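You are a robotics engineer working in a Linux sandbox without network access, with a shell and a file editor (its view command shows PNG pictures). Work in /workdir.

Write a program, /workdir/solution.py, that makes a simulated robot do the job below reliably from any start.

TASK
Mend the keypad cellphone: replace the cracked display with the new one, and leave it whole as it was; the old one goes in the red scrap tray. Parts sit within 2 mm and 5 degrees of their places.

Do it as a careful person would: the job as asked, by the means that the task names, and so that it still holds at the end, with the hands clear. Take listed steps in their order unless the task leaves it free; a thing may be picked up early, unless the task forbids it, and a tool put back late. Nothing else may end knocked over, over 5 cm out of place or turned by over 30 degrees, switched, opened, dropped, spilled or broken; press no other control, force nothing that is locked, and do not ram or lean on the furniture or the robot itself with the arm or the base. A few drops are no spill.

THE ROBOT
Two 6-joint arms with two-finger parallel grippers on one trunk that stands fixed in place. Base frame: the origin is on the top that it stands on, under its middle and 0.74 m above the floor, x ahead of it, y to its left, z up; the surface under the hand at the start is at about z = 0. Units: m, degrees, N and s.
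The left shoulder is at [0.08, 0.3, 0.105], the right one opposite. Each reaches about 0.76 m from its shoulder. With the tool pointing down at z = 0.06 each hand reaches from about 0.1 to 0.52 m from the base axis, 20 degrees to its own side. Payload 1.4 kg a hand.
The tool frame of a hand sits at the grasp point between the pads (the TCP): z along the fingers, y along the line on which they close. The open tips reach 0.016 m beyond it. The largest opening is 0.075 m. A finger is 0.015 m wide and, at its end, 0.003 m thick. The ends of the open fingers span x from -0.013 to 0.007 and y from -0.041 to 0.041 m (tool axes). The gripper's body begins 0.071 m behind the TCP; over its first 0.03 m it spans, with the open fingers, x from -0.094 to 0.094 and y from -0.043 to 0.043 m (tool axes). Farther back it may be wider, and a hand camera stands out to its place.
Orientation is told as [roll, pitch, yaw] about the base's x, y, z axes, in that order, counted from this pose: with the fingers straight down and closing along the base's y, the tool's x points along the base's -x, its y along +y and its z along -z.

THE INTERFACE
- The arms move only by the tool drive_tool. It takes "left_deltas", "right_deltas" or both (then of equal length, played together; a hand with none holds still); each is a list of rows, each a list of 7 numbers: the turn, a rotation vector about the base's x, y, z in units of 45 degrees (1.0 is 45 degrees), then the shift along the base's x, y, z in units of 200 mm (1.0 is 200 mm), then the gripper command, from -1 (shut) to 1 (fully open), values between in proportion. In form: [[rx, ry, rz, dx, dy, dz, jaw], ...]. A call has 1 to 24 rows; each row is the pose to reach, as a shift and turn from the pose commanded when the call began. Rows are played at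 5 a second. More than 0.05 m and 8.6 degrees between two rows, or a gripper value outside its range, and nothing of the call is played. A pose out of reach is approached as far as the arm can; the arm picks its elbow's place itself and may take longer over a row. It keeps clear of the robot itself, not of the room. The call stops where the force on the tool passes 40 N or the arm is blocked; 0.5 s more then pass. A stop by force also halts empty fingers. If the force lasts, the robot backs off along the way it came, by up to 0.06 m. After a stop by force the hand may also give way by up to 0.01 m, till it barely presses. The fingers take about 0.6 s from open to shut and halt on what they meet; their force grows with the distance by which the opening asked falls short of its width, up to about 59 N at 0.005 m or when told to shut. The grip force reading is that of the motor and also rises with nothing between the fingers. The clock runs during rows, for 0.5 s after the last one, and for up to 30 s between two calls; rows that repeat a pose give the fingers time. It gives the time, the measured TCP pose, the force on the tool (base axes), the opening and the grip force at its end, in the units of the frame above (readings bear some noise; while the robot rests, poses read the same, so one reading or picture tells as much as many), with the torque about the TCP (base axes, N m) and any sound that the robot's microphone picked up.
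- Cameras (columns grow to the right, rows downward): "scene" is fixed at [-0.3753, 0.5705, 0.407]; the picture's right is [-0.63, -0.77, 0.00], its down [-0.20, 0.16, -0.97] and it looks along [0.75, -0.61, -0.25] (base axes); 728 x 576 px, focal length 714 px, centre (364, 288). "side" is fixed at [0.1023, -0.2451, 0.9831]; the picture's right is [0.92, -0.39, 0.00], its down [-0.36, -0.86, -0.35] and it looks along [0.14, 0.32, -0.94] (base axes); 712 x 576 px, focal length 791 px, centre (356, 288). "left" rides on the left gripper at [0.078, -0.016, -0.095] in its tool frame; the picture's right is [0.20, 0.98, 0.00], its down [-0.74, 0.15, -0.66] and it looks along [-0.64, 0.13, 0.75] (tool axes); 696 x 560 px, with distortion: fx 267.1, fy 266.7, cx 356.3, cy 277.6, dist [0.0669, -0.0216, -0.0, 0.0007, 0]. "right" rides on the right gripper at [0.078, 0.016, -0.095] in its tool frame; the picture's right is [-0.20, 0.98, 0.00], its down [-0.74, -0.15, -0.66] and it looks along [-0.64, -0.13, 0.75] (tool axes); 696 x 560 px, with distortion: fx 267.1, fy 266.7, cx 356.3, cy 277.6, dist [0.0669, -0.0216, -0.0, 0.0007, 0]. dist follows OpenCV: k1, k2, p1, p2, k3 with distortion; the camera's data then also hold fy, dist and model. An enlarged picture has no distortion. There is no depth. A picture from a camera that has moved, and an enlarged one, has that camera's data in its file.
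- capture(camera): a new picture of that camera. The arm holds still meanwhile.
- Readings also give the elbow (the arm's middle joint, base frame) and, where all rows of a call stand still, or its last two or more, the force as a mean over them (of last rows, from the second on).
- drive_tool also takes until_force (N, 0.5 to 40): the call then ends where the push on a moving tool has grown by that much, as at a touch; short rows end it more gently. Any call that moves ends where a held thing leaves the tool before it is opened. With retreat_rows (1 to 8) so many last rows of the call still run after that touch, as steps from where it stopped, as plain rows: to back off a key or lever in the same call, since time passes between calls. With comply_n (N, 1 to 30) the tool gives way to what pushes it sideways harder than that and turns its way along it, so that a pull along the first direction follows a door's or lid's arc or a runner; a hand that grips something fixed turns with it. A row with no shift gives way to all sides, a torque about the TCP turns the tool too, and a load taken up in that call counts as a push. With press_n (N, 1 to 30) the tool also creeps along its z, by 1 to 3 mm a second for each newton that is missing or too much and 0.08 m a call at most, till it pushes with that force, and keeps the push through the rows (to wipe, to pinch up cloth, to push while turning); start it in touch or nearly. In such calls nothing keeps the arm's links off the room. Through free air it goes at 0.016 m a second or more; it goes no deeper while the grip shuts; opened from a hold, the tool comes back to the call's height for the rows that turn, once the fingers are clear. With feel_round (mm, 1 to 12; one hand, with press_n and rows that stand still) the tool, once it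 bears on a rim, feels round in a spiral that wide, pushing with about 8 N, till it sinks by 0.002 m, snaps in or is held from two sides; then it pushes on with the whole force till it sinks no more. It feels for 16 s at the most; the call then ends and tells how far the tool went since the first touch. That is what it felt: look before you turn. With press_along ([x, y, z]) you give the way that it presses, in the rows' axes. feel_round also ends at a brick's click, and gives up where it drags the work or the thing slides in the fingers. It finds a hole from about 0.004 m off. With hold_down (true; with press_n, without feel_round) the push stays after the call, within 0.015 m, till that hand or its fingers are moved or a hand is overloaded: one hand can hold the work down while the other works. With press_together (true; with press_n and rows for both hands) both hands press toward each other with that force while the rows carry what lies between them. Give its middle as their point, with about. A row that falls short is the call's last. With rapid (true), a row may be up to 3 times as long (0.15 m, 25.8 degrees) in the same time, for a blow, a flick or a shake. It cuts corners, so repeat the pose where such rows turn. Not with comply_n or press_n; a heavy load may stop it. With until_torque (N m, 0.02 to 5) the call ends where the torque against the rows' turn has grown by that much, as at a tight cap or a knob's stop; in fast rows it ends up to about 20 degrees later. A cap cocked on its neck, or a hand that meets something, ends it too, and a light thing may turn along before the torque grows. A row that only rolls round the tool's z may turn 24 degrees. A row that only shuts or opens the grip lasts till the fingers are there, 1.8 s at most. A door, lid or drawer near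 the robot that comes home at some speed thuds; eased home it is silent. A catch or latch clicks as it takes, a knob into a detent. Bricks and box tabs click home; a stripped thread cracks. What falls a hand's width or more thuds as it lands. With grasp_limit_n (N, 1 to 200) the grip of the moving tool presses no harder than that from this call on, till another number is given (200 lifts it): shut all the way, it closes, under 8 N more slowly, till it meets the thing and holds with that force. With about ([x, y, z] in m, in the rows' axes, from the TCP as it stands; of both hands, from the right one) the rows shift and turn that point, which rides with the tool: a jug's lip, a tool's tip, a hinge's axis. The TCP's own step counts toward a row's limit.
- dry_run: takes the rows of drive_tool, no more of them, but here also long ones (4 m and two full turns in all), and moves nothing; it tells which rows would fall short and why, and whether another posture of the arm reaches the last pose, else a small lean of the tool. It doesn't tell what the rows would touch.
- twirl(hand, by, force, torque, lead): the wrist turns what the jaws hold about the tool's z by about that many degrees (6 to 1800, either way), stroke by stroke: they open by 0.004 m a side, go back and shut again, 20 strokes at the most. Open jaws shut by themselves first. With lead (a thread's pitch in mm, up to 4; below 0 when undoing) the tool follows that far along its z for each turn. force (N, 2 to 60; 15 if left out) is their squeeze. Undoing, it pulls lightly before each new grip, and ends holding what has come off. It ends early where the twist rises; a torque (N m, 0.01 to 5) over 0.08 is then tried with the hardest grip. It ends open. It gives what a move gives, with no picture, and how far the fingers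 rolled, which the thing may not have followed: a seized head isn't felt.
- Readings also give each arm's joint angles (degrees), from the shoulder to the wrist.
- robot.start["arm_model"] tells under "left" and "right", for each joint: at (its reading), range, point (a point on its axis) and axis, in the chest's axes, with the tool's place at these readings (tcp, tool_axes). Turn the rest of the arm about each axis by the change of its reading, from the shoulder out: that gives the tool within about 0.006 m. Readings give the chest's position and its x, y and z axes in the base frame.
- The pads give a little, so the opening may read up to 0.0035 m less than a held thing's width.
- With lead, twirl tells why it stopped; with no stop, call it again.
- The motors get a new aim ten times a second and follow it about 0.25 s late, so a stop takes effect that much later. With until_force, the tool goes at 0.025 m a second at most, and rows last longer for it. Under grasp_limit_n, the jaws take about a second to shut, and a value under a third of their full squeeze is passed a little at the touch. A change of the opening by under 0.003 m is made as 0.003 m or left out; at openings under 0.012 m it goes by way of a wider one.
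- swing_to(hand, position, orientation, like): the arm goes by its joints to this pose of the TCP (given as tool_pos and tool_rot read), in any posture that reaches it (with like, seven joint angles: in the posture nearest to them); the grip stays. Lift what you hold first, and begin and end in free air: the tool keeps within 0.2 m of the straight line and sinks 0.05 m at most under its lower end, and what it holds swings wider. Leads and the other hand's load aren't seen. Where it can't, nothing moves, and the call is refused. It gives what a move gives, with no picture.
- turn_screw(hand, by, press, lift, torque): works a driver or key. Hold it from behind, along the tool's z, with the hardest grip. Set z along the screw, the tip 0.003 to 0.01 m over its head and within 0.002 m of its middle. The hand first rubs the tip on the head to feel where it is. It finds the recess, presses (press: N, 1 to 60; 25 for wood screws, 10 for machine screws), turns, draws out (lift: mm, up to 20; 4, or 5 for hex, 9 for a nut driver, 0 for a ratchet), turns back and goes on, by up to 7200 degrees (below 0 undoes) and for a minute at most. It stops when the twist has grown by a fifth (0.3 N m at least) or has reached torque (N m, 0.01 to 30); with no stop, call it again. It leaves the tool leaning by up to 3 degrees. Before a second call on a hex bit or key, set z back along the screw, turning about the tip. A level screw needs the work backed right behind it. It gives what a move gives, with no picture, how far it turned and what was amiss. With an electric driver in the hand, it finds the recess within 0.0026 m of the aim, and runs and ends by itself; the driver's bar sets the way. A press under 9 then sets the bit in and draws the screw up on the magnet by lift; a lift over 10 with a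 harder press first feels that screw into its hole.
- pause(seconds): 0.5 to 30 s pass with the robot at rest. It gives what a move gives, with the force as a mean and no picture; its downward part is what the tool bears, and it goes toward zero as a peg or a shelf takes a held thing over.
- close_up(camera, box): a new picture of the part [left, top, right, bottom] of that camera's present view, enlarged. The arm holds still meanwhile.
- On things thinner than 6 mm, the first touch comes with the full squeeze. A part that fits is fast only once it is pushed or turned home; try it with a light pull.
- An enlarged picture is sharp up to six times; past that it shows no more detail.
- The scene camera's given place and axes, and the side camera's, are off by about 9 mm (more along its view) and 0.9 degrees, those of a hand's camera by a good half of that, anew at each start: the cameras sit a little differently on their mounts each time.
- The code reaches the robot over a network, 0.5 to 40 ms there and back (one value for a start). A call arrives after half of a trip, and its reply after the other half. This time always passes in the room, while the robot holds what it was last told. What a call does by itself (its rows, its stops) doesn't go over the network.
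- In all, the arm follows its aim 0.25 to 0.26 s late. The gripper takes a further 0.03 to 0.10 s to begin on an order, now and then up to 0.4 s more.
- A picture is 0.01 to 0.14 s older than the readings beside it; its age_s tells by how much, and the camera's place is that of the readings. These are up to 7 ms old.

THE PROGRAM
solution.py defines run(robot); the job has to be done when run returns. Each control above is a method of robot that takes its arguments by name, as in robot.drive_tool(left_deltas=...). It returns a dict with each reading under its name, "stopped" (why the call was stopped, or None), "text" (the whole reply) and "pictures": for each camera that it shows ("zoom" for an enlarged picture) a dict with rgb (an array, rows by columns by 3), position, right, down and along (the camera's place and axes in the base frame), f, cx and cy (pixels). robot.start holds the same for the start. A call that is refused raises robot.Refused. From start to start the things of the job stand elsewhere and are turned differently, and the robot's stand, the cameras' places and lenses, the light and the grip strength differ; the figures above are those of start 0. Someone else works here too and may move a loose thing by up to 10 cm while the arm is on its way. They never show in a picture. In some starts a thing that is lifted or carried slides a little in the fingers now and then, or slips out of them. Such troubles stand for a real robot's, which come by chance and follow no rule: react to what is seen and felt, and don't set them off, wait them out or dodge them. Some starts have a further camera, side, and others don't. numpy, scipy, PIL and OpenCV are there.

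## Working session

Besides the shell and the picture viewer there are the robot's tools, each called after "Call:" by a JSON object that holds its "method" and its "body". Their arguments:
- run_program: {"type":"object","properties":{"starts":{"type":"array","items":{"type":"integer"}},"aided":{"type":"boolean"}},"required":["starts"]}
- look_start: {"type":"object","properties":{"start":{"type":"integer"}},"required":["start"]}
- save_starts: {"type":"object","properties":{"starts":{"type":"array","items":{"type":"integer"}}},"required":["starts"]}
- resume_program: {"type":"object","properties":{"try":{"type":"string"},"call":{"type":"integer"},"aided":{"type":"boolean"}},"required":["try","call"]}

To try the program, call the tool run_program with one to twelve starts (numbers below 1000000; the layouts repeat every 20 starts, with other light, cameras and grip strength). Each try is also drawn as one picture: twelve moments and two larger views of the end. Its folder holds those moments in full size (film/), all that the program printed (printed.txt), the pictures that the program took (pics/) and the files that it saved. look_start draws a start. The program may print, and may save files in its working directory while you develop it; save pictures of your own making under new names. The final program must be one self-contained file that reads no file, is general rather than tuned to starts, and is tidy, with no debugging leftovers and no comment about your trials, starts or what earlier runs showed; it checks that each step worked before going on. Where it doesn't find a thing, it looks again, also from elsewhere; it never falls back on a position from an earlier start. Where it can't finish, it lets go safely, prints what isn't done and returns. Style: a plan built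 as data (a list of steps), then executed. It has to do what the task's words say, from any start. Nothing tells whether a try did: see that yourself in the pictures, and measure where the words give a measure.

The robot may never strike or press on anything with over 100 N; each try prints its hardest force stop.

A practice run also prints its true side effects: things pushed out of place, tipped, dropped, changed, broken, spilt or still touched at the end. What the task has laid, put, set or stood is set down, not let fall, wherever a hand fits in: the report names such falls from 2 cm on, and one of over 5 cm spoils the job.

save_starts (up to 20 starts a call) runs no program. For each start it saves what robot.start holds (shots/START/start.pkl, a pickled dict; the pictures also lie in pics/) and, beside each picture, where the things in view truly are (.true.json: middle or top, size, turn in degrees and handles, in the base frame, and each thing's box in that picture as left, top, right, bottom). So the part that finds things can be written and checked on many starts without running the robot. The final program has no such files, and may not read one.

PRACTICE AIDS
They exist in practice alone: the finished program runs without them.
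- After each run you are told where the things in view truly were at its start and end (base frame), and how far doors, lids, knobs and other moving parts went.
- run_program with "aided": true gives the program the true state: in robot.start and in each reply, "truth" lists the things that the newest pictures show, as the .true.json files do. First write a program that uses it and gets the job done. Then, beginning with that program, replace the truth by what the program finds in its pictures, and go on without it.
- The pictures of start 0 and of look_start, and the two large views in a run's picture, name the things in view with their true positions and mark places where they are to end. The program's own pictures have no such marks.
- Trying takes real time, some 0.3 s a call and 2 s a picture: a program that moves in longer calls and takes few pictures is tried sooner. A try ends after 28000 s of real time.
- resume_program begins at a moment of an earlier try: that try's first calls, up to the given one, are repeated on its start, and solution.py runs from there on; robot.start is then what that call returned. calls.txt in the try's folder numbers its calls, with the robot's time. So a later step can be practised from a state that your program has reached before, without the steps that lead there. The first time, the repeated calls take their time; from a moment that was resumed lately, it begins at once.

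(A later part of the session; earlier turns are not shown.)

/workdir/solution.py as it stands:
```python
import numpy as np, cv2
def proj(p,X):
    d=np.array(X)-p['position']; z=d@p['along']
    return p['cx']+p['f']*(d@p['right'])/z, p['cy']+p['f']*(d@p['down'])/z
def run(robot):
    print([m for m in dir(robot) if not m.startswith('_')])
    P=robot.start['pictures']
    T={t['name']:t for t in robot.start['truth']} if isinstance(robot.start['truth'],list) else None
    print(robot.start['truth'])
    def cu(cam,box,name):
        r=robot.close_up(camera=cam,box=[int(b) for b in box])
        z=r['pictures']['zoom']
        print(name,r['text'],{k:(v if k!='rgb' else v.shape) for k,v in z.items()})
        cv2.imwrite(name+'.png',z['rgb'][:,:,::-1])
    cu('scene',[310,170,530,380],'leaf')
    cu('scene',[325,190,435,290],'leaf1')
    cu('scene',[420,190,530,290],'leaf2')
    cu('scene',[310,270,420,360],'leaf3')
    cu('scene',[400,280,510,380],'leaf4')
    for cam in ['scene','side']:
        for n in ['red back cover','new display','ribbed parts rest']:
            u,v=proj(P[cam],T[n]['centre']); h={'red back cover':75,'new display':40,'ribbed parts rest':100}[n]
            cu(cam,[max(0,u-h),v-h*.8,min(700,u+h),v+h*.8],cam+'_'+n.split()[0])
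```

Call:
{"method": "run_program", "body": {"starts": [6], "aided": true}}

```text
start 6: the program ran to its end; ended at 1 s after 11 calls; force stops 0; side effects: none; picture: runs/002_start6/film.png
truly, at the start (base frame, m): new display middle [0.227, 0.094, 0.014], turned -116.0 degrees; grey chassis middle [0.355, 0.16, 0.031], turned -90.0 degrees; red back cover middle [0.355, 0.16, 0.035], turned -90.0 degrees; scrap top [0.415, -0.07, 0.004], turned -90.0 degrees; ribbed parts rest middle [0.35, 0.385, 0.006], turned -90.0 degrees; red scrap tray middle [0.415, -0.07, 0.013], turned -90.0 degrees; leaflet middle [0.625, 0.124, 0.133], turned -104.0 degrees; spare part rest middle [0.227, 0.094, 0.006], turned -116.0 degrees
truly, at the end (base frame, m): new display middle [0.227, 0.094, 0.014], turned -116.0 degrees; grey chassis middle [0.355, 0.16, 0.031], turned -90.0 degrees; red back cover middle [0.355, 0.16, 0.035], turned -90.0 degrees; scrap top [0.415, -0.07, 0.004], turned -90.0 degrees; ribbed parts rest middle [0.35, 0.385, 0.006], turned -90.0 degrees; red scrap tray middle [0.415, -0.07, 0.013], turned -90.0 degrees; leaflet middle [0.625, 0.124, 0.133], turned -104.0 degrees; spare part rest middle [0.227, 0.094, 0.006], turned -116.0 degrees
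es; it has an f, cx and cy of its own {'position': array([-0.445 , -0.4371,  0.4334]), 'right': array([ 0.5294, -0.8483,  0.    ]), 'down': array([-0.2211, -0.138 , -0.9654]), 'along': array([ 0.819 ,  0.5111, -0.2606]), 'f': 4847.3, 'cx': 357.6, 'cy': 115.2, 'age_s': 0.116, 'rgb': (576, 728, 3)}
leaf4 5.76 times; it has an f, cx and cy of its own {'position': array([-0.445 , -0.4371,  0.4334]), 'right': array([ 0.5294, -0.8483,  0.    ]), 'down': array([-0.2211, -0.138 , -0.9654]), 'along': array([ 0.819 ,  0.5111, -0.2606]), 'f': 4362.5, 'cx': -160.2, 'cy': 46.1, 'age_s': 0.1, 'rgb': (576, 728, 3)}
scene_red 4.80 times; it has an f, cx and cy of its own {'position': array([-0.445 , -0.4371,  0.4334]), 'right': array([ 0.5294, -0.8483,  0.    ]), 'down': array([-0.2211, -0.138 , -0.9654]), 'along': array([ 0.819 ,  0.5111, -0.2606]), 'f': 3635.4, 'cx': 652.0, 'cy': -139.2, 'age_s': 0.093, 'rgb': (576, 728, 3)}
scene_new 9.00 times; it has an f, cx and cy of its own {'position': array([-0.445 , -0.4371,  0.4334]), 'right': array([ 0.5294, -0.8483,  0.    ]), 'down': array([-0.2211, -0.138 , -0.9654]), 'along': array([ 0.819 ,  0.5111, -0.2606]), 'f': 6816.5, 'cx': 1066.0, 'cy': -1044.0, 'age_s': 0.077, 'rgb': (576, 728, 3)}
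scene_ribbed 3.60 times; it has an f, cx and cy of its own {'position': array([-0.445 , -0.4371,  0.4334]), 'right': array([ 0.5294, -0.8483,  0.    ]), 'down': array([-0.2211, -0.138 , -0.9654]), 'along': array([ 0.819 ,  0.5111, -0.2606]), 'f': 2726.6, 'cx': 1004.8, 'cy': 3.6, 'age_s': 0.08, 'rgb': (576, 728, 3)}
side_red 4.75 times; it has an f, cx and cy of its own {'position': array([ 0.3719, -0.0341,  1.059 ]), 'right': array([0.277 , 0.9609, 0.    ]), 'down': array([ 0.9527, -0.2747, -0.1296]), 'along': array([-0.1246,  0.0359, -0.9916]), 'f': 3006.8, 'cx': -175.6, 'cy': 102.9, 'age_s': 0.07, 'rgb': (576, 712, 3)}
side_new 8.90 times; it has an f, cx and cy of its own {'position': array([ 0.3719, -0.0341,  1.059 ]), 'right': array([0.277 , 0.9609, 0.    ]), 'down': array([ 0.9527, -0.2747, -0.1296]), 'along': array([-0.1246,  0.0359, -0.9916]), 'f': 5637.8, 'cx': -80.1, 'cy': 492.7, 'age_s': 0.12, 'rgb': (576, 712, 3)}
side_ribbed 3.56 times; it has an f, cx and cy of its own {'position': array([ 0.3719, -0.0341,  1.059 ]), 'right': array([0.277 , 0.9609, 0.    ]), 'down': array([ 0.9527, -0.2747, -0.1296]), 'along': array([-0.1246,  0.0359, -0.9916]), 'f': 2255.1, 'cx': -484.2, 'cy': 288.0, 'age_s': 0.113, 'rgb': (576, 712, 3)}
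```

```bash
cd /workdir; ls -R runs/002_start6; cat runs/002_start6/calls.txt; head -c 600 runs/002_start6/printed.txt
```

```text
runs/002_start6:
calls.txt
film
film.png
leaf.png
leaf1.png
leaf2.png
leaf3.png
leaf4.png
pics
printed.txt
scene_new.png
scene_red.png
scene_ribbed.png
side_new.png
side_red.png
side_ribbed.png
solution.py

runs/002_start6/film:
00_0s.png
01_0s.png
02_0s.png
03_0s.png
04_0s.png
05_0s.png
06_1s.png
07_1s.png
08_1s.png
09_1s.png
10_1s.png
11_1s.png

runs/002_start6/pics:
000_left.json
000_left.png
000_right.json
000_right.png
000_scene.json
000_scene.png
000_side.json
000_side.png
001_zoom.json
001_zoom.png
002_zoom.json
002_zoom.png
003_zoom.json
003_zoom.png
004_zoom.json
004_zoom.png
005_zoom.json
005_zoom.png
006_zoom.json
006_zoom.png
007_zoom.json
007_zoom.png
008_zoom.json
008_zoom.png
009_zoom.json
009_zoom.png
010_zoom.json
010_zoom.png
011_zoom.json
011_zoom.png
1 0.1 s close_up
2 0.1 s close_up
3 0.2 s close_up
4 0.3 s close_up
5 0.3 s close_up
6 0.4 s close_up
7 0.4 s close_up
8 0.5 s close_up
9 0.5 s close_up
10 0.6 s close_up
11 0.7 s close_up
['Refused', 'start']
[{'name': 'new display', 'centre': [0.227, 0.094, 0.014], 'size': [0.044, 0.035, 0.004], 'yaw': -116.0, 'tilt': 0, 'foot_top_z': [0.012, 0.016]}, {'name': 'grey chassis', 'centre': [0.355, 0.16, 0.031], 'size': [0.112, 0.047, 0.012], 'yaw': -90.0, 'tilt': 0, 'foot_top_z': [0.025, 0.037]}, {'name': 'red back cover', 'centre': [0.355, 0.16, 0.035], 'size': [0.113, 0.048, 0.007], 'yaw': -90.0, 'tilt': 0, 'foot_top_z': [0.031, 0.039]}, {'name': 'scrap', 'top': [0.415, -0.07, 0.004], 'size': [0.124, 0.094], 'yaw': -90.0}, {'name': 'ribbed parts rest', 'centre': [0.35, 0.385, 0.
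```

View /workdir/runs/002_start6/leaf.png

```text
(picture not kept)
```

```bash
cd /workdir/runs/002_start6; python3 -c "
import cv2,numpy as np
def L(n): return cv2.resize(cv2.imread(n+'.png'),(728,576))
cv2.imwrite('/workdir/v/a.png',np.vstack([np.hstack([L('leaf1'),L('leaf2')]),np.hstack([L('leaf3'),L('leaf4')])]))
cv2.imwrite('/workdir/v/b.png',np.vstack([np.hstack([L('scene_red'),L('scene_new'),L('scene_ribbed')]),np.hstack([L('side_red'),L('side_new'),L('side_ribbed')])]))
"
```

```text
(no output)
```

View /workdir/v/a.png

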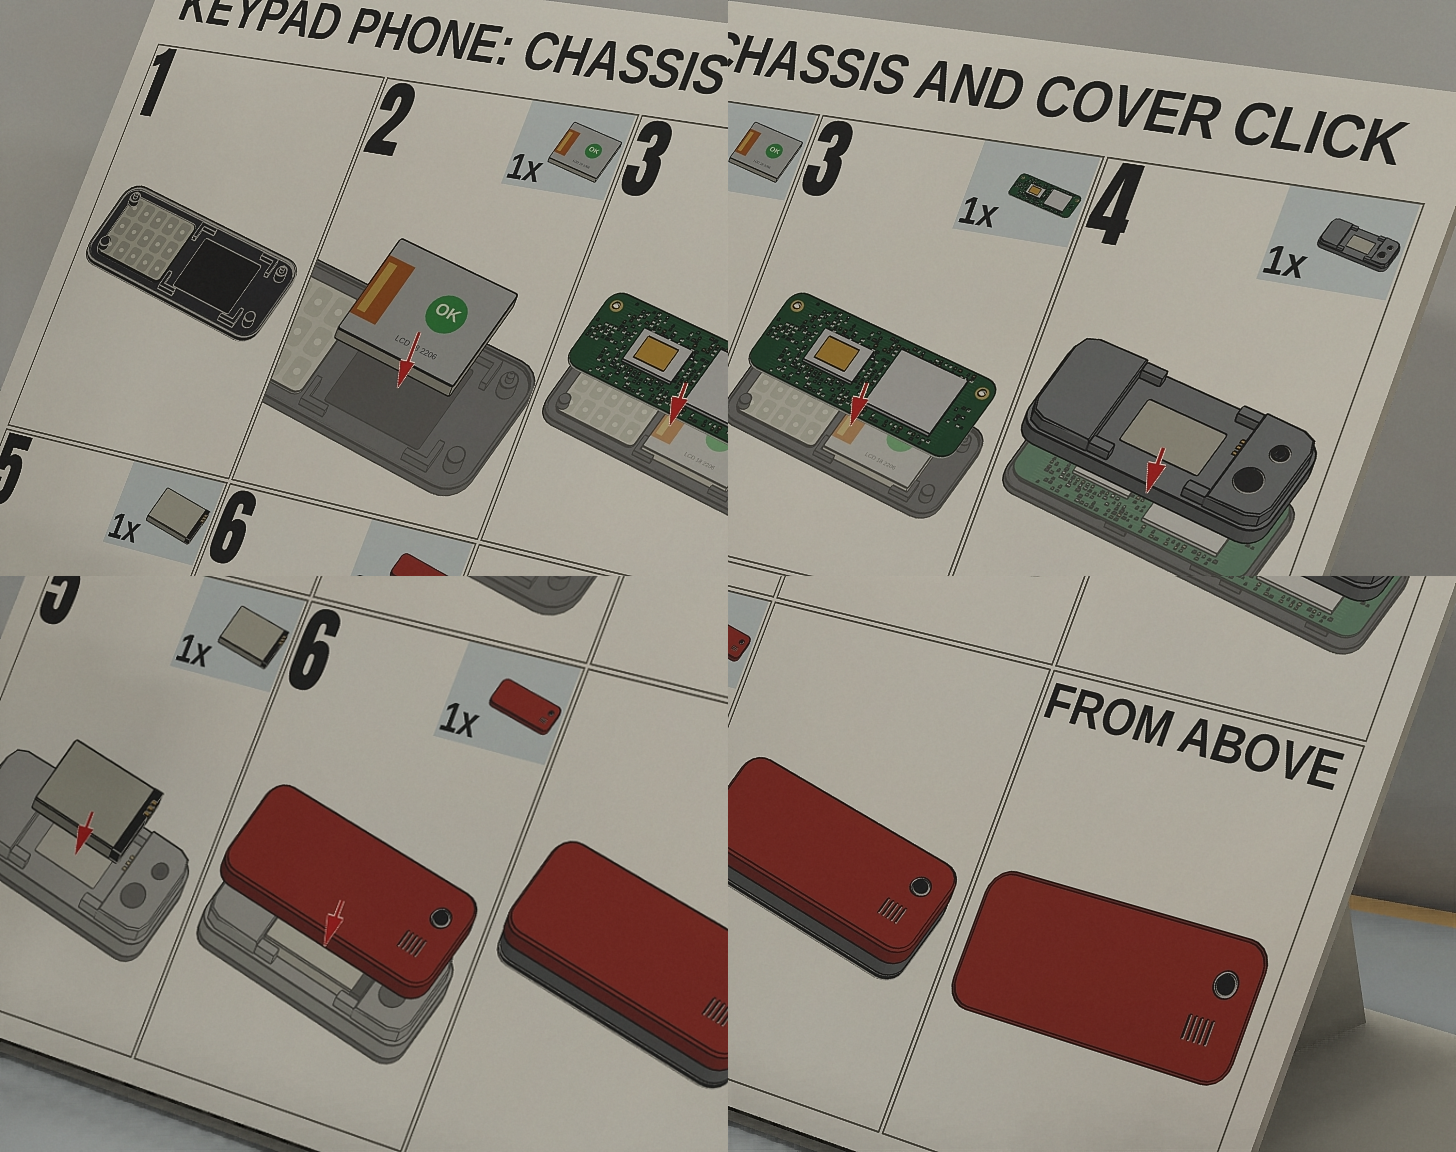

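View /workdir/v/b.png

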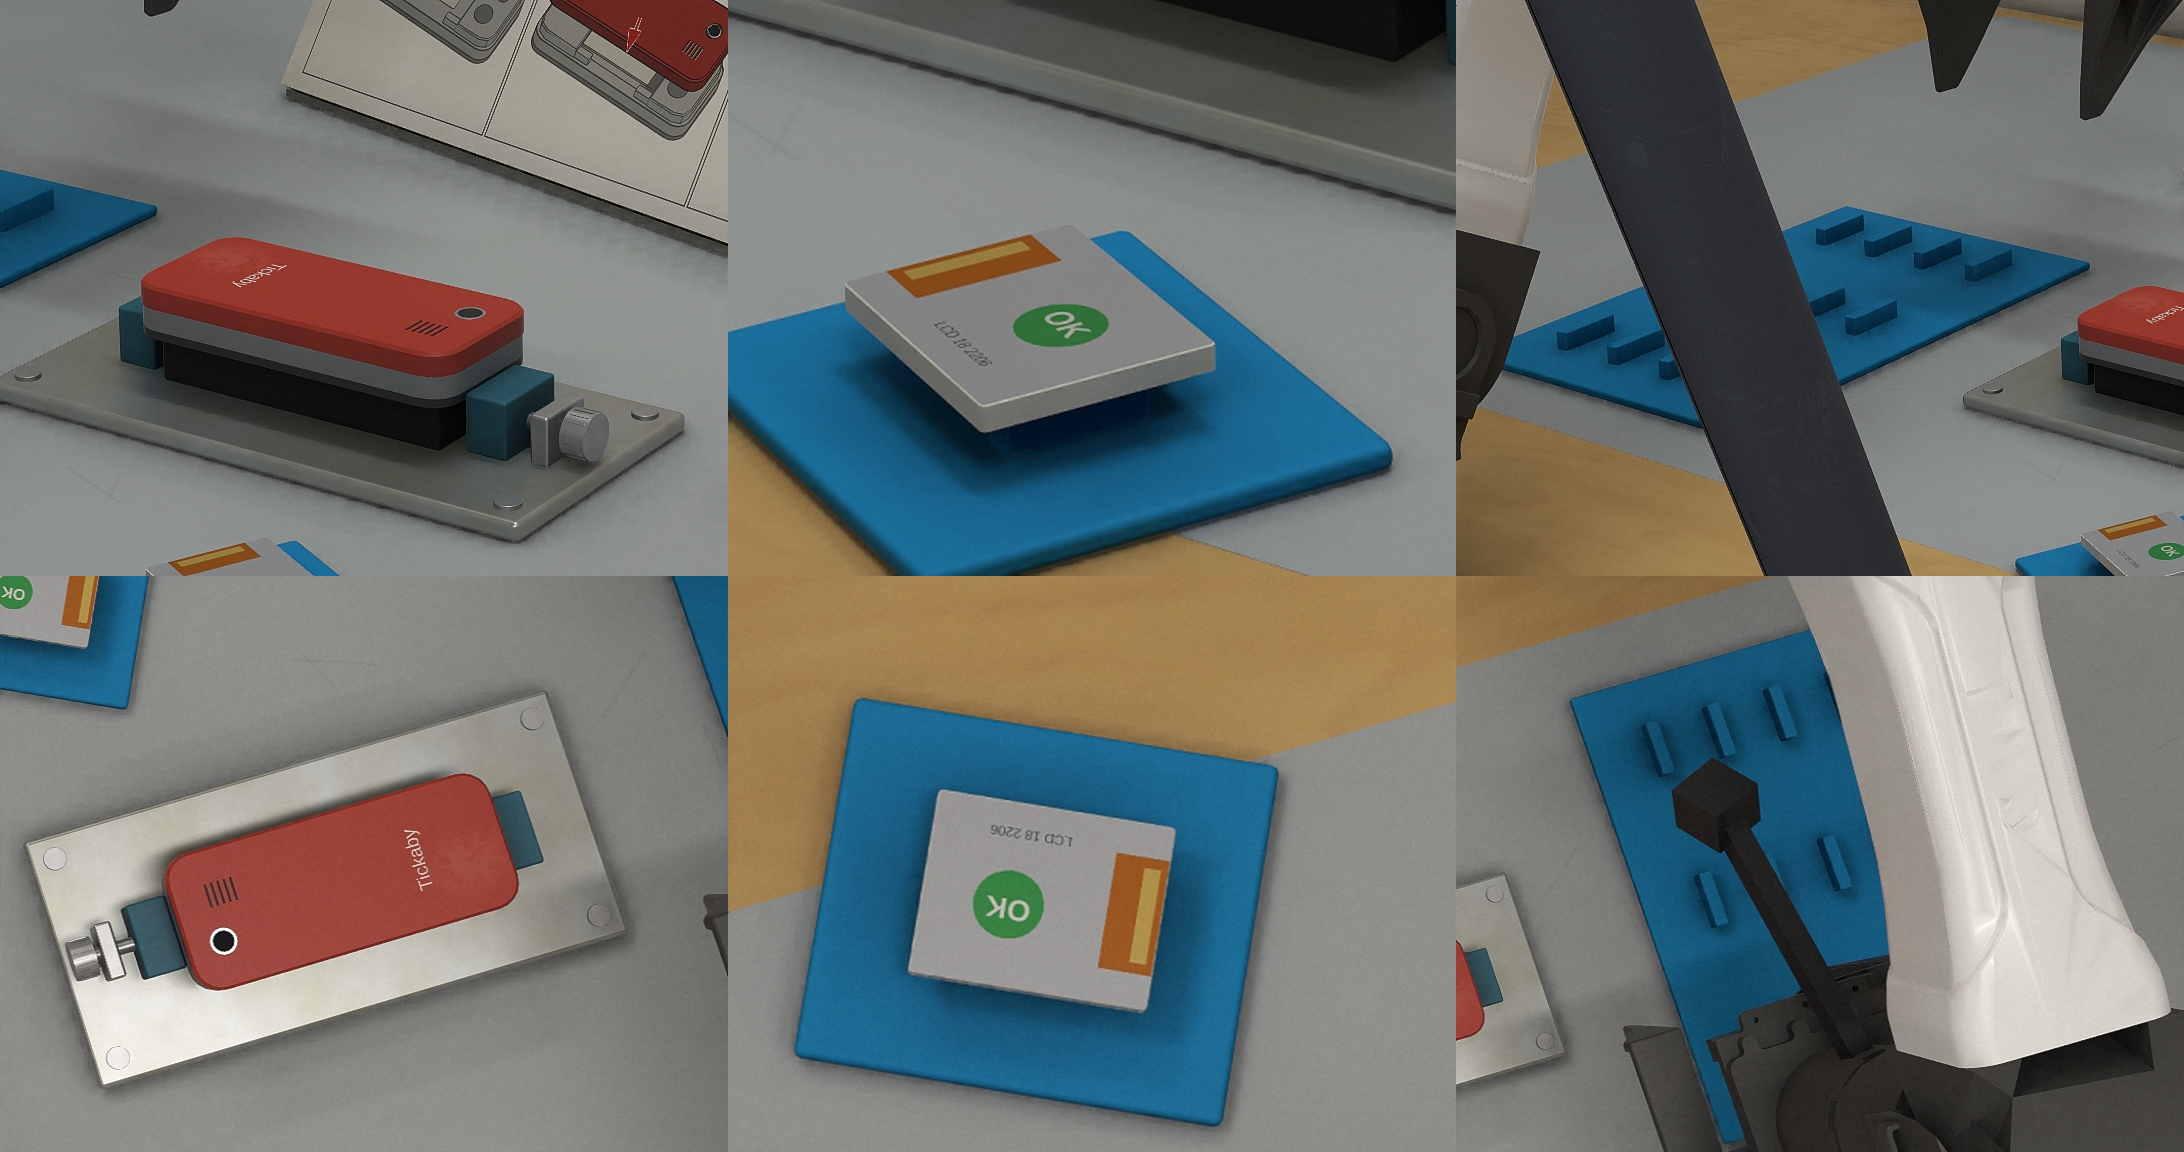

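```bash
cd /workdir; mkdir -p dev; cat > dev/base0.py <<'EOF'
import numpy as np, cv2, pickle
from scipy.spatial.transform import Rotation as Rot
np.set_printoptions(precision=4,suppress=True,linewidth=200)
R0=np.diag([-1.,1,-1])
def rpy(r,p,y): return Rot.from_euler('xyz',[r,p,y],degrees=True).as_matrix()@R0
def rv(R): return Rot.from_matrix(R).as_rotvec()
def ex(v): return Rot.from_rotvec(v).as_matrix()
class Arm:
    def __init__(s,robot,side):
        s.robot=robot; s.side=side; s.jaw=1.0; s.read(robot.start); s.n=0
    def read(s,r):
        k=s.side+'_'
        if k+'tool_pos' in r:
            s.p=np.array(r[k+'tool_pos']); s.rot=np.array(r[k+'tool_rot']); s.R=rpy(*s.rot); s.f=np.array(r[k+'contact_force']); s.gap=r[k+'finger_gap']; s.q=np.array(r[k+'joint angles']); s.grip=r[k+'finger_force']; s.tq=np.array(r[k+'torque']); s.t=r['t']
        s.last=r
    def show(s,tag=''):
        print(f"{tag} t={s.t} p={s.p*1000} rot={s.rot} f={s.f} gap={s.gap*1000:.1f} grip={s.grip} q={s.q} stop={s.last.get('stopped')}")
    def rows(s,rows,**kw):
        r=s.robot.drive_tool(**{s.side+'_deltas':[[float(x) for x in row] for row in rows]},**kw); s.read(r); return r
    def shift(s,d=(0,0,0),w=(0,0,0),jaw=None,step=0.03,hold=0,n=None,**kw):
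        if jaw is not None: s.jaw=jaw
        d=np.array(d,float); w=np.array(w,float)
        n=n or max(1,int(np.ceil(max(np.linalg.norm(d)/step,np.degrees(np.linalg.norm(w))/7))))
        assert n+hold<=24
        rows=[[*(w*min(i,n)/n/np.radians(45)),*(d*min(i,n)/n/0.2),s.jaw] for i in range(1,n+1+hold)]
        return s.rows(rows,**kw)
    def go(s,p,R,it=1,**kw):
        for i in range(it):
            s.shift(np.array(p)-s.p,rv(R@s.R.T),**kw); s.show('go')
    def pic(s,name,box=None,cam=None):
        cam=cam or s.side
        if box is None: r=s.robot.capture(camera=cam); z=r['pictures'][cam]
        else: r=s.robot.close_up(camera=cam,box=[int(b) for b in box]); z=r['pictures']['zoom']
        z=dict(z); z['tool_p']=s.p; z['tool_R']=s.R; z['gap']=s.gap; z['q']=s.q; z['truth']=r.get('truth'); z['box']=box
        cv2.imwrite(name+'.png',z['rgb'][:,:,::-1]); pickle.dump(z,open(name+'.pkl','wb'))
        return z
def jaw_of(g): return g/0.075*2-1
EOF
cat dev/base0.py > solution.py; cat >> solution.py <<'EOF'
def run(robot):
    T={t['name']:t for t in robot.start['truth']}
    c=np.array(T['red back cover']['centre'])
    L=Arm(robot,'left'); L.show()
    r=L.shift([-0.05,-0.05,0.0]); print(r['text']); print(list(r.keys()), list(r.get('pictures',{})))
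    L.go([c[0],c[1],0.13],rpy(0,0,-90),it=4)
    L.pic('a0')
    L.go([c[0],c[1]-0.03,0.09],rpy(0,0,-90),it=3)
    L.pic('a1')
    L.go([c[0],c[1],0.065],rpy(0,0,-90),it=3)
    L.pic('a2')
    L.pic('a3',[230,60,480,330])
    for d in [1,1,1,1,1,1,-1,-1,-1,-1,-1,-1,-1,-1]:
        L.shift([d*0.001,0,0]); L.show(f'x{d}')
    for d in [1,1,1,1,1,1,-1,-1,-1,-1,-1,-1,-1,-1]:
        L.shift([0,0,d*0.001]); L.show(f'z{d}')
    L.go([c[0],c[1],0.12],rpy(0,0,-90),it=1)
    for g in [0.05,0.035,0.0]:
        L.shift(jaw=jaw_of(g)); L.show('jaw'); L.pic(f'j{int(g*1000)}')
EOF
```

```text
(no output)
```

Call:
{"method": "run_program", "body": {"starts": [6], "aided": true}}

```text
start 6: the program ran to its end; ended at 36 s after 50 calls; force stops 0; side effects: none; picture: runs/003_start6/film.png
truly, at the start (base frame, m): new display middle [0.227, 0.094, 0.014], turned -116.0 degrees; grey chassis middle [0.355, 0.16, 0.031], turned -90.0 degrees; red back cover middle [0.355, 0.16, 0.035], turned -90.0 degrees; scrap top [0.415, -0.07, 0.004], turned -90.0 degrees; ribbed parts rest middle [0.35, 0.385, 0.006], turned -90.0 degrees; red scrap tray middle [0.415, -0.07, 0.013], turned -90.0 degrees; leaflet middle [0.625, 0.124, 0.133], turned -104.0 degrees; spare part rest middle [0.227, 0.094, 0.006], turned -116.0 degrees
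truly, at the end (base frame, m): new display middle [0.227, 0.094, 0.014], turned -116.0 degrees; grey chassis middle [0.355, 0.16, 0.031], turned -90.0 degrees; red back cover middle [0.355, 0.16, 0.035], turned -90.0 degrees; scrap top [0.415, -0.07, 0.004], turned -90.0 degrees; spare part rest middle [0.227, 0.094, 0.006], turned -116.0 degrees; ribbed parts rest middle [0.35, 0.385, 0.006], turned -90.0 degrees; red scrap tray middle [0.415, -0.07, 0.013], turned -90.0 degrees; leaflet middle [0.625, 0.124, 0.133], turned -104.0 degrees
rot=[  0.3  -0.2 -91. ] f=[ 1.5  0.5 -1.7] gap=74.9 grip=0.0 q=[ 32.1  17.3   0.   98.   64.3  90.  -58.9] stop=None
z1 t=24.1 p=[356.1 158.4  67.1] rot=[  0.5  -0.3 -91. ] f=[-0.3  0.9 -0.7] gap=74.9 grip=0.1 q=[ 32.2  17.4   0.   97.7  64.3  90.  -58.9] stop=None
z1 t=24.9 p=[356.  158.3  67.5] rot=[  0.6  -0.3 -91. ] f=[ 0.6  1.3 -2.1] gap=74.9 grip=0.1 q=[ 32.2  17.3   0.   97.6  64.4  90.  -58.9] stop=None
z1 t=25.6 p=[356.3 157.8  68.9] rot=[  0.6  -0.4 -91. ] f=[ 1.2  0.8 -2.5] gap=74.9 grip=0.0 q=[ 32.2  17.3   0.   97.3  64.7  90.  -58.8] stop=None
z1 t=26.3 p=[355.9 158.4  70. ] rot=[  0.7  -0.4 -91. ] f=[ 3.4 -1.3 -0.4] gap=74.9 grip=0.0 q=[ 32.2  17.1   0.   97.3  64.8  90.  -58.8] stop=None
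z-1 t=27.0 p=[355.7 158.6  69.5] rot=[  0.6  -0.4 -91. ] f=[ 2.6 -2.   0.4] gap=74.9 grip=0.2 q=[ 32.1  17.1   0.   97.4  64.7  90.  -58.8] stop=None
z-1 t=27.7 p=[355.9 158.3  69.4] rot=[  0.6  -0.4 -91. ] f=[2. 0. 0.] gap=74.9 grip=0.1 q=[ 32.2  17.2   0.   97.4  64.7  90.  -58.8] stop=None
z-1 t=28.5 p=[355.6 158.4  68.9] rot=[  0.5  -0.3 -91. ] f=[ 1.3 -0.8  0.8] gap=74.9 grip=0.1 q=[ 32.2  17.2   0.   97.5  64.7  90.  -58.8] stop=None
z-1 t=29.2 p=[355.4 158.8  68.4] rot=[  0.5  -0.3 -91. ] f=[1.8 0.9 0.9] gap=74.9 grip=0.0 q=[ 32.1  17.2   0.   97.6  64.6  90.  -58.8] stop=None
z-1 t=29.9 p=[354.7 159.8  67.3] rot=[  0.4  -0.2 -90.9] f=[ 1.1 -0.2  1. ] gap=74.9 grip=0.1 q=[ 32.1  17.2   0.   97.9  64.5  90.  -58.9] stop=None
z-1 t=30.6 p=[355.4 159.   66.9] rot=[  0.5  -0.3 -91. ] f=[ 0.4 -0.4  1.1] gap=74.9 grip=0.0 q=[ 32.1  17.2   0.   97.9  64.3  90.  -58.8] stop=None
z-1 t=31.4 p=[355.5 159.1  65.8] rot=[  0.5  -0.3 -91. ] f=[-0.5  0.9  1.9] gap=74.9 grip=0.1 q=[ 32.1  17.2   0.   98.2  64.   90.  -58.8] stop=None
z-1 t=32.1 p=[355.4 159.1  64.6] rot=[  0.5  -0.3 -91. ] f=[0.3 0.8 1.8] gap=74.9 grip=0.0 q=[ 32.1  17.3   0.   98.3  63.8  90.  -58.8] stop=None
go t=33.0 p=[359.8 156.4 115.7] rot=[  1.1  -0.7 -90.3] f=[ 0.  -0.9 -0.3] gap=74.9 grip=0.2 q=[ 32.   16.7   0.   87.4  74.6  90.  -58.3] stop=None
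jaw t=33.9 p=[355.1 158.8 117.5] rot=[  0.    0.  -90.2] f=[-1.6  2.3 -2.5] gap=50.0 grip=0.0 q=[ 32.1  16.7   0.   87.   76.2  90.  -58. ] stop=None
jaw t=34.9 p=[355.7 159.5 117.4] rot=[  0.   -0.1 -90. ] f=[-1.1  0.  -0.9] gap=34.9 grip=0.0 q=[ 32.   16.7   0.   87.   76.2  89.9 -58.1] stop=None
jaw t=35.9 p=[355.6 159.2 117.4] rot=[  0.   -0.1 -90. ] f=[-2.9  2.4 -1.8] gap=0.0 grip=39.2 q=[ 32.   16.7   0.   87.   76.2  89.9 -58. ] stop=None
```

```bash
cd /workdir/runs/003_start6; head -48 printed.txt | cut -c1-400; python3 -c "
import cv2,numpy as np
def L(n): return cv2.imread(n+'.png')
cv2.imwrite('/workdir/v/a.png',np.vstack([np.hstack([L('a0'),L('a1'),L('a2')]),np.hstack([L('a3'),L('j35'),L('j0')])]))
"
```

```text
 t=0.0 p=[399.5 295.9 112.2] rot=[-0.6 -0.5  0.4] f=[-0.6  0.1 -1.1] gap=74.9 grip=0.1 q=[ 0.3 24.4  0.  77.6 77.4 89.4  0.7] stop=None
t: 1.2
left_tool_pos: [0.3473, 0.2471, 0.1123]
left_tool_rot: [-0.7, 0.3, -0.5]
left_contact_force: [3.3, -0.9, 0.6]
left_torque: [-0.01, 0.04, -0.03]
left_finger_gap: 0.0749
left_finger_force: 0.0
left_joint angles: [8.8, 14.1, 0.0, 91.6, 74.5, 89.3, 8.3]
left_elbow: [0.1429, 0.2869, 0.3611]
right_tool_pos: [0.3996, -0.2965, 0.1308]
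right_tool_rot: [0.5, -0.4, -0.6]
right_contact_force: [0.5, -0.7, 0.2]
right_torque: [0.0, 0.01, 0.04]
right_finger_gap: 0.0749
right_finger_force: 0.1
right_joint angles: [0.2, 24.8, 0.0, 72.8, 81.9, 89.5, 0.8]
right_elbow: [0.1909, -0.2993, 0.3448]
left joints allow a turn about the tool's z of: [130.0, -110.0]
chest position: [-0.0, -0.0001, 0.105]
chest axes: [[1.0, 0.0, 0.0], [0.0, 1.0, 0.0], [0.0, 0.0, 1.0]]
['stopped', 'text', 't', 'left_tool_pos', 'left_tool_rot', 'left_contact_force', 'left_torque', 'left_finger_gap', 'left_finger_force', 'left_joint angles', 'left_elbow', 'right_tool_pos', 'right_tool_rot', 'right_contact_force', 'right_torque', 'right_finger_gap', 'right_finger_force', 'right_joint angles', 'right_elbow', "left joints allow a turn about the tool's z of", 'chest position', 'chest 
go t=4.3 p=[356.1 157.9 129. ] rot=[  0.1  -1.2 -87.4] f=[-1.9  1.3 -1.5] gap=74.9 grip=0.0 q=[ 31.5  16.8   0.   84.2  78.2  89.1 -55.9] stop=None
go t=5.1 p=[356.7 159.7 131.8] rot=[ -0.1  -0.3 -91. ] f=[-1.   1.1  0. ] gap=74.9 grip=0.1 q=[ 31.8  16.8   0.   83.6  79.5  89.7 -59.2] stop=None
go t=5.8 p=[354.3 160.8 129.2] rot=[ -0.5   0.3 -91.2] f=[ 2.8 -0.9  0.7] gap=74.9 grip=0.1 q=[ 32.   16.8   0.   84.4  79.4  90.  -59.1] stop=None
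go t=6.6 p=[353.5 160.5 128.6] rot=[ -0.2   0.4 -90.2] f=[ 2.  -0.4 -0.2] gap=74.9 grip=0.1 q=[ 32.1  16.6   0.   84.8  79.   90.2 -58.1] stop=None
go t=7.5 p=[354.  132.2  94.4] rot=[  0.    0.3 -90. ] f=[-0.2  0.4  1.2] gap=74.9 grip=0.1 q=[ 35.9  20.2   0.   87.7  72.2  90.2 -54.1] stop=None
go t=8.3 p=[357.3 128.8  89.4] rot=[  0.6  -0.3 -89.7] f=[0.4 0.7 1.8] gap=74.9 grip=0.1 q=[ 35.9  20.7   0.   88.1  70.6  90.1 -53.8] stop=None
go t=9.0 p=[356.2 128.7  88.5] rot=[  0.5  -0.1 -89.9] f=[-0.7  1.4 -0.6] gap=74.9 grip=0.0 q=[ 36.1  20.7   0.   88.3  70.6  90.2 -53.8] stop=None
go t=10.0 p=[350.6 163.1  64.3] rot=[ -1.1   0.9 -88.7] f=[ 3.4 -2.7 -1. ] gap=74.9 grip=0.1 q=[ 31.9  18.1   0.   97.6  65.7  90.1 -56.8] stop=None
go t=10.7 p=[356.8 159.5  64.6] rot=[  0.5  -0.2 -90.3] f=[ 2.7 -1.9  0.2] gap=74.9 grip=0.0 q=[ 32.   17.6   0.   97.9  63.8  90.1 -58.4] stop=None
go t=11.5 p=[358.2 158.2  65.4] rot=[  0.8  -0.4 -90.5] f=[-0.4  1.1 -0.4] gap=74.9 grip=0.0 q=[ 32.   17.7   0.   97.6  63.9  90.1 -58.5] stop=None
x1 t=12.4 p=[358.4 158.2  65.6] rot=[  0.8  -0.4 -90.5] f=[-2.9  1.3 -1.6] gap=74.9 grip=0.1 q=[ 32.   17.7   0.   97.5  63.9  90.1 -58.5] stop=None
x1 t=13.1 p=[359.  158.9  65.7] rot=[  0.7  -0.4 -90.4] f=[-4.1  1.7 -0.9] gap=74.9 grip=0.2 q=[ 31.8  17.8   0.   97.5  63.9  90.1 -58.6] stop=None
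x1 t=13.8 p=[360.6 158.5  66.1] rot=[  0.8  -0.4 -90.5] f=[-3.   1.7 -1.6] gap=74.9 grip=0.1 q=[ 31.8  18.    0.   97.1  64.   90.1 -58.7] stop=None
x1 t=14.6 p=[361.8 158.   65.5] rot=[  0.8  -0.4 -90.5] f=[-3.1  1.7 -1.3] gap=74.9 grip=0.1 q=[ 31.7  18.4   0.   96.7  64.   90.1 -58.8] stop=None
x1 t=15.3 p=[362.5 158.3  66. ] rot=[  0.8  -0.4 -90.5] f=[-3.1  2.2 -0.4] gap=74.9 grip=0.1 q=[ 31.6  18.4   0.   96.5  64.1  90.1 -58.9] stop=None
x1 t=16.0 p=[363.2 158.7  65.5] rot=[  0.8  -0.4 -90.5] f=[-3.7  1.4 -0.1] gap=74.9 grip=0.1 q=[ 31.5  18.6   0.   96.4  64.1  90.1 -59. ] stop=None
x-1 t=16.9 p=[363.1 158.2  66. ] rot=[  0.8  -0.4 -90.6] f=[-1.9  1.2 -0.5] gap=74.9 grip=0.2 q=[ 31.6  18.6   0.   96.3  64.2  90.  -59. ] stop=None
x-1 t=17.6 p=[361.6 158.6  65.3] rot=[  0.6  -0.3 -90.6] f=[ 2.  -1.7  0.4] gap=74.9 grip=0.1 q=[ 31.6  18.5   0.   96.6  64.2  90.  -59. ] stop=None
x-1 t=18.4 p=[361.1 158.5  64.9] rot=[  0.5  -0.3 -90.6] f=[ 2.9 -1.5  0.8] gap=74.9 grip=0.1 q=[ 31.7  18.5   0.   96.7  64.2  90.  -58.9] stop=None
x-1 t=19.1 p=[360.1 158.6  64.4] rot=[  0.4  -0.2 -90.7] f=[ 4.1 -1.7 -0.6] gap=74.9 grip=0.0 q=[ 31.8  18.4   0.   96.9  64.2  90.  -58.9] stop=None
x-1 t=19.8 p=[359.1 158.8  64.7] rot=[  0.4  -0.2 -90.7] f=[ 4.  -2.1  0.2] gap=74.9 grip=0.0 q=[ 31.8  18.2   0.   97.2  64.2  90.  -58.9] stop=None
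x-1 t=20.5 p=[358.1 159.2  65.1] rot=[  0.4  -0.2 -90.8] f=[ 4.  -1.9 -0.6] gap=74.9 grip=0.1 q=[ 31.9  18.    0.   97.4  64.2  90.  -58.9] stop=None
x-1 t=21.2 p=[356.5 160.   64.6] rot=[  0.2  -0.1 -90.8] f=[ 2.9 -1.5  0.7] gap=74.9 grip=0.1 q=[ 31.9  17.7   0.   97.8  64.2  90.  -58.9] stop=None
x-1 t=22.0 p=[355.7 159.5  65.1] rot=[  0.3  -0.2 -90.9] f=[ 3.6 -2.5  0.4] gap=74.9 grip=0.1 q=[ 32.   17.6   0.   97.9  64.2  90.  -58.9] stop=None
z1 t=22.7 p=[354.6 159.   65.7] rot=[  0.3  -0.2 -91. ] f=[ 2.9 -1.  -0.6] gap=74.9 grip=0.1 q=[ 32.2  17.3   0.   98.1  64.2  90.  -58.9] stop=None
z1 t=23.4 p=[354.7 159.2  65.7] rot=[  0.3  -0.2 -91. ] f=[ 1.5  0.5 -1.7] gap=74.9 grip=0.0 q=[ 32.1  17.3   0.   98.   64.3  90.  -58.9] stop=NoneTraceback (most recent call last):
  File "<string>", line 4, in <module>
    cv2.imwrite('/workdir/v/a.png',np.vstack([np.hstack([L('a0'),L('a1'),L('a2')]),np.hstack([L('a3'),L('j35'),L('j0')])]))
                                                                                   ~~~~~~~~~^^^^^^^^^^^^^^^^^^^^^^^^^^^^
    return _nx.concatenate(arrs, 1, dtype=dtype, casting=casting)
           ~~~~~~~~~~~~~~~^^^^^^^^^^^^^^^^^^^^^^^^^^^^^^^^^^^^^^^
ValueError: all the input array dimensions except for the concatenation axis must match exactly, but along dimension 0, the array at index 0 has size 562 and the array at index 1 has size 560
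```

View /workdir/v/a.png

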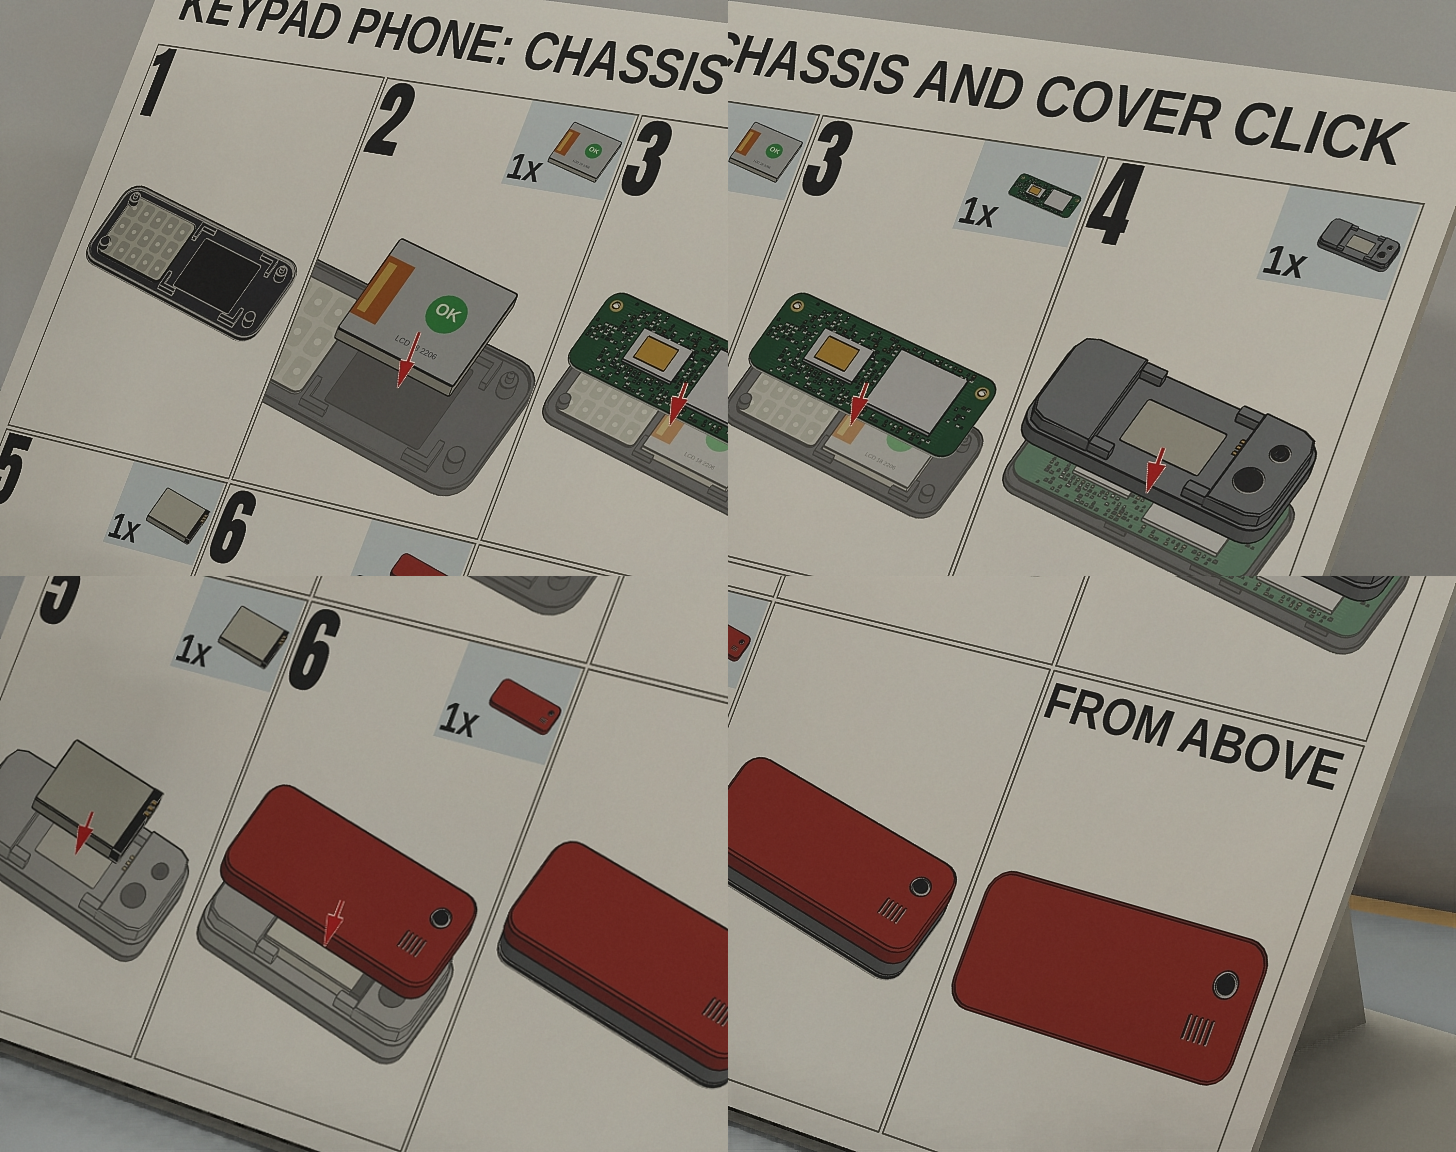

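```bash
cd /workdir; cat > dev/mont.py <<'EOF'
#!/usr/bin/env python3
# usage: mont.py out cols width files...
import sys,cv2,numpy as np,os
def mont(out,cols,w,files,label=True):
    ims=[]
    for f in files:
        im=cv2.imread(f if f.endswith('.png') else f+'.png') if isinstance(f,str) else f
        h=int(w*0.805); s=min(w/im.shape[1],h/im.shape[0])
        im=cv2.resize(im,None,fx=s,fy=s,interpolation=cv2.INTER_AREA if s<1 else cv2.INTER_CUBIC)
        c=np.zeros((h,w,3),np.uint8); c[:min(h,im.shape[0]),:min(w,im.shape[1])]=im[:h,:w]
        if isinstance(f,str) and label: cv2.putText(c,os.path.basename(f).replace('.png',''),(4,16),0,0.55,(0,255,255),2)
        ims.append(c)
    while len(ims)%cols: ims.append(np.zeros_like(ims[0]))
    cv2.imwrite(out,np.vstack([np.hstack(ims[i:i+cols]) for i in range(0,len(ims),cols)]))
if __name__=='__main__':
    out='/workdir/v/'+sys.argv[1]+'.png'
    if os.path.exists(out): os.remove(out)
    mont(out,int(sys.argv[2]),int(sys.argv[3]),sys.argv[4:])
EOF
chmod +x dev/mont.py; cd runs/003_start6; ../../dev/mont.py a 3 640 a0 a1 a2 a3 j35 j0
```

```text
(no output)
```

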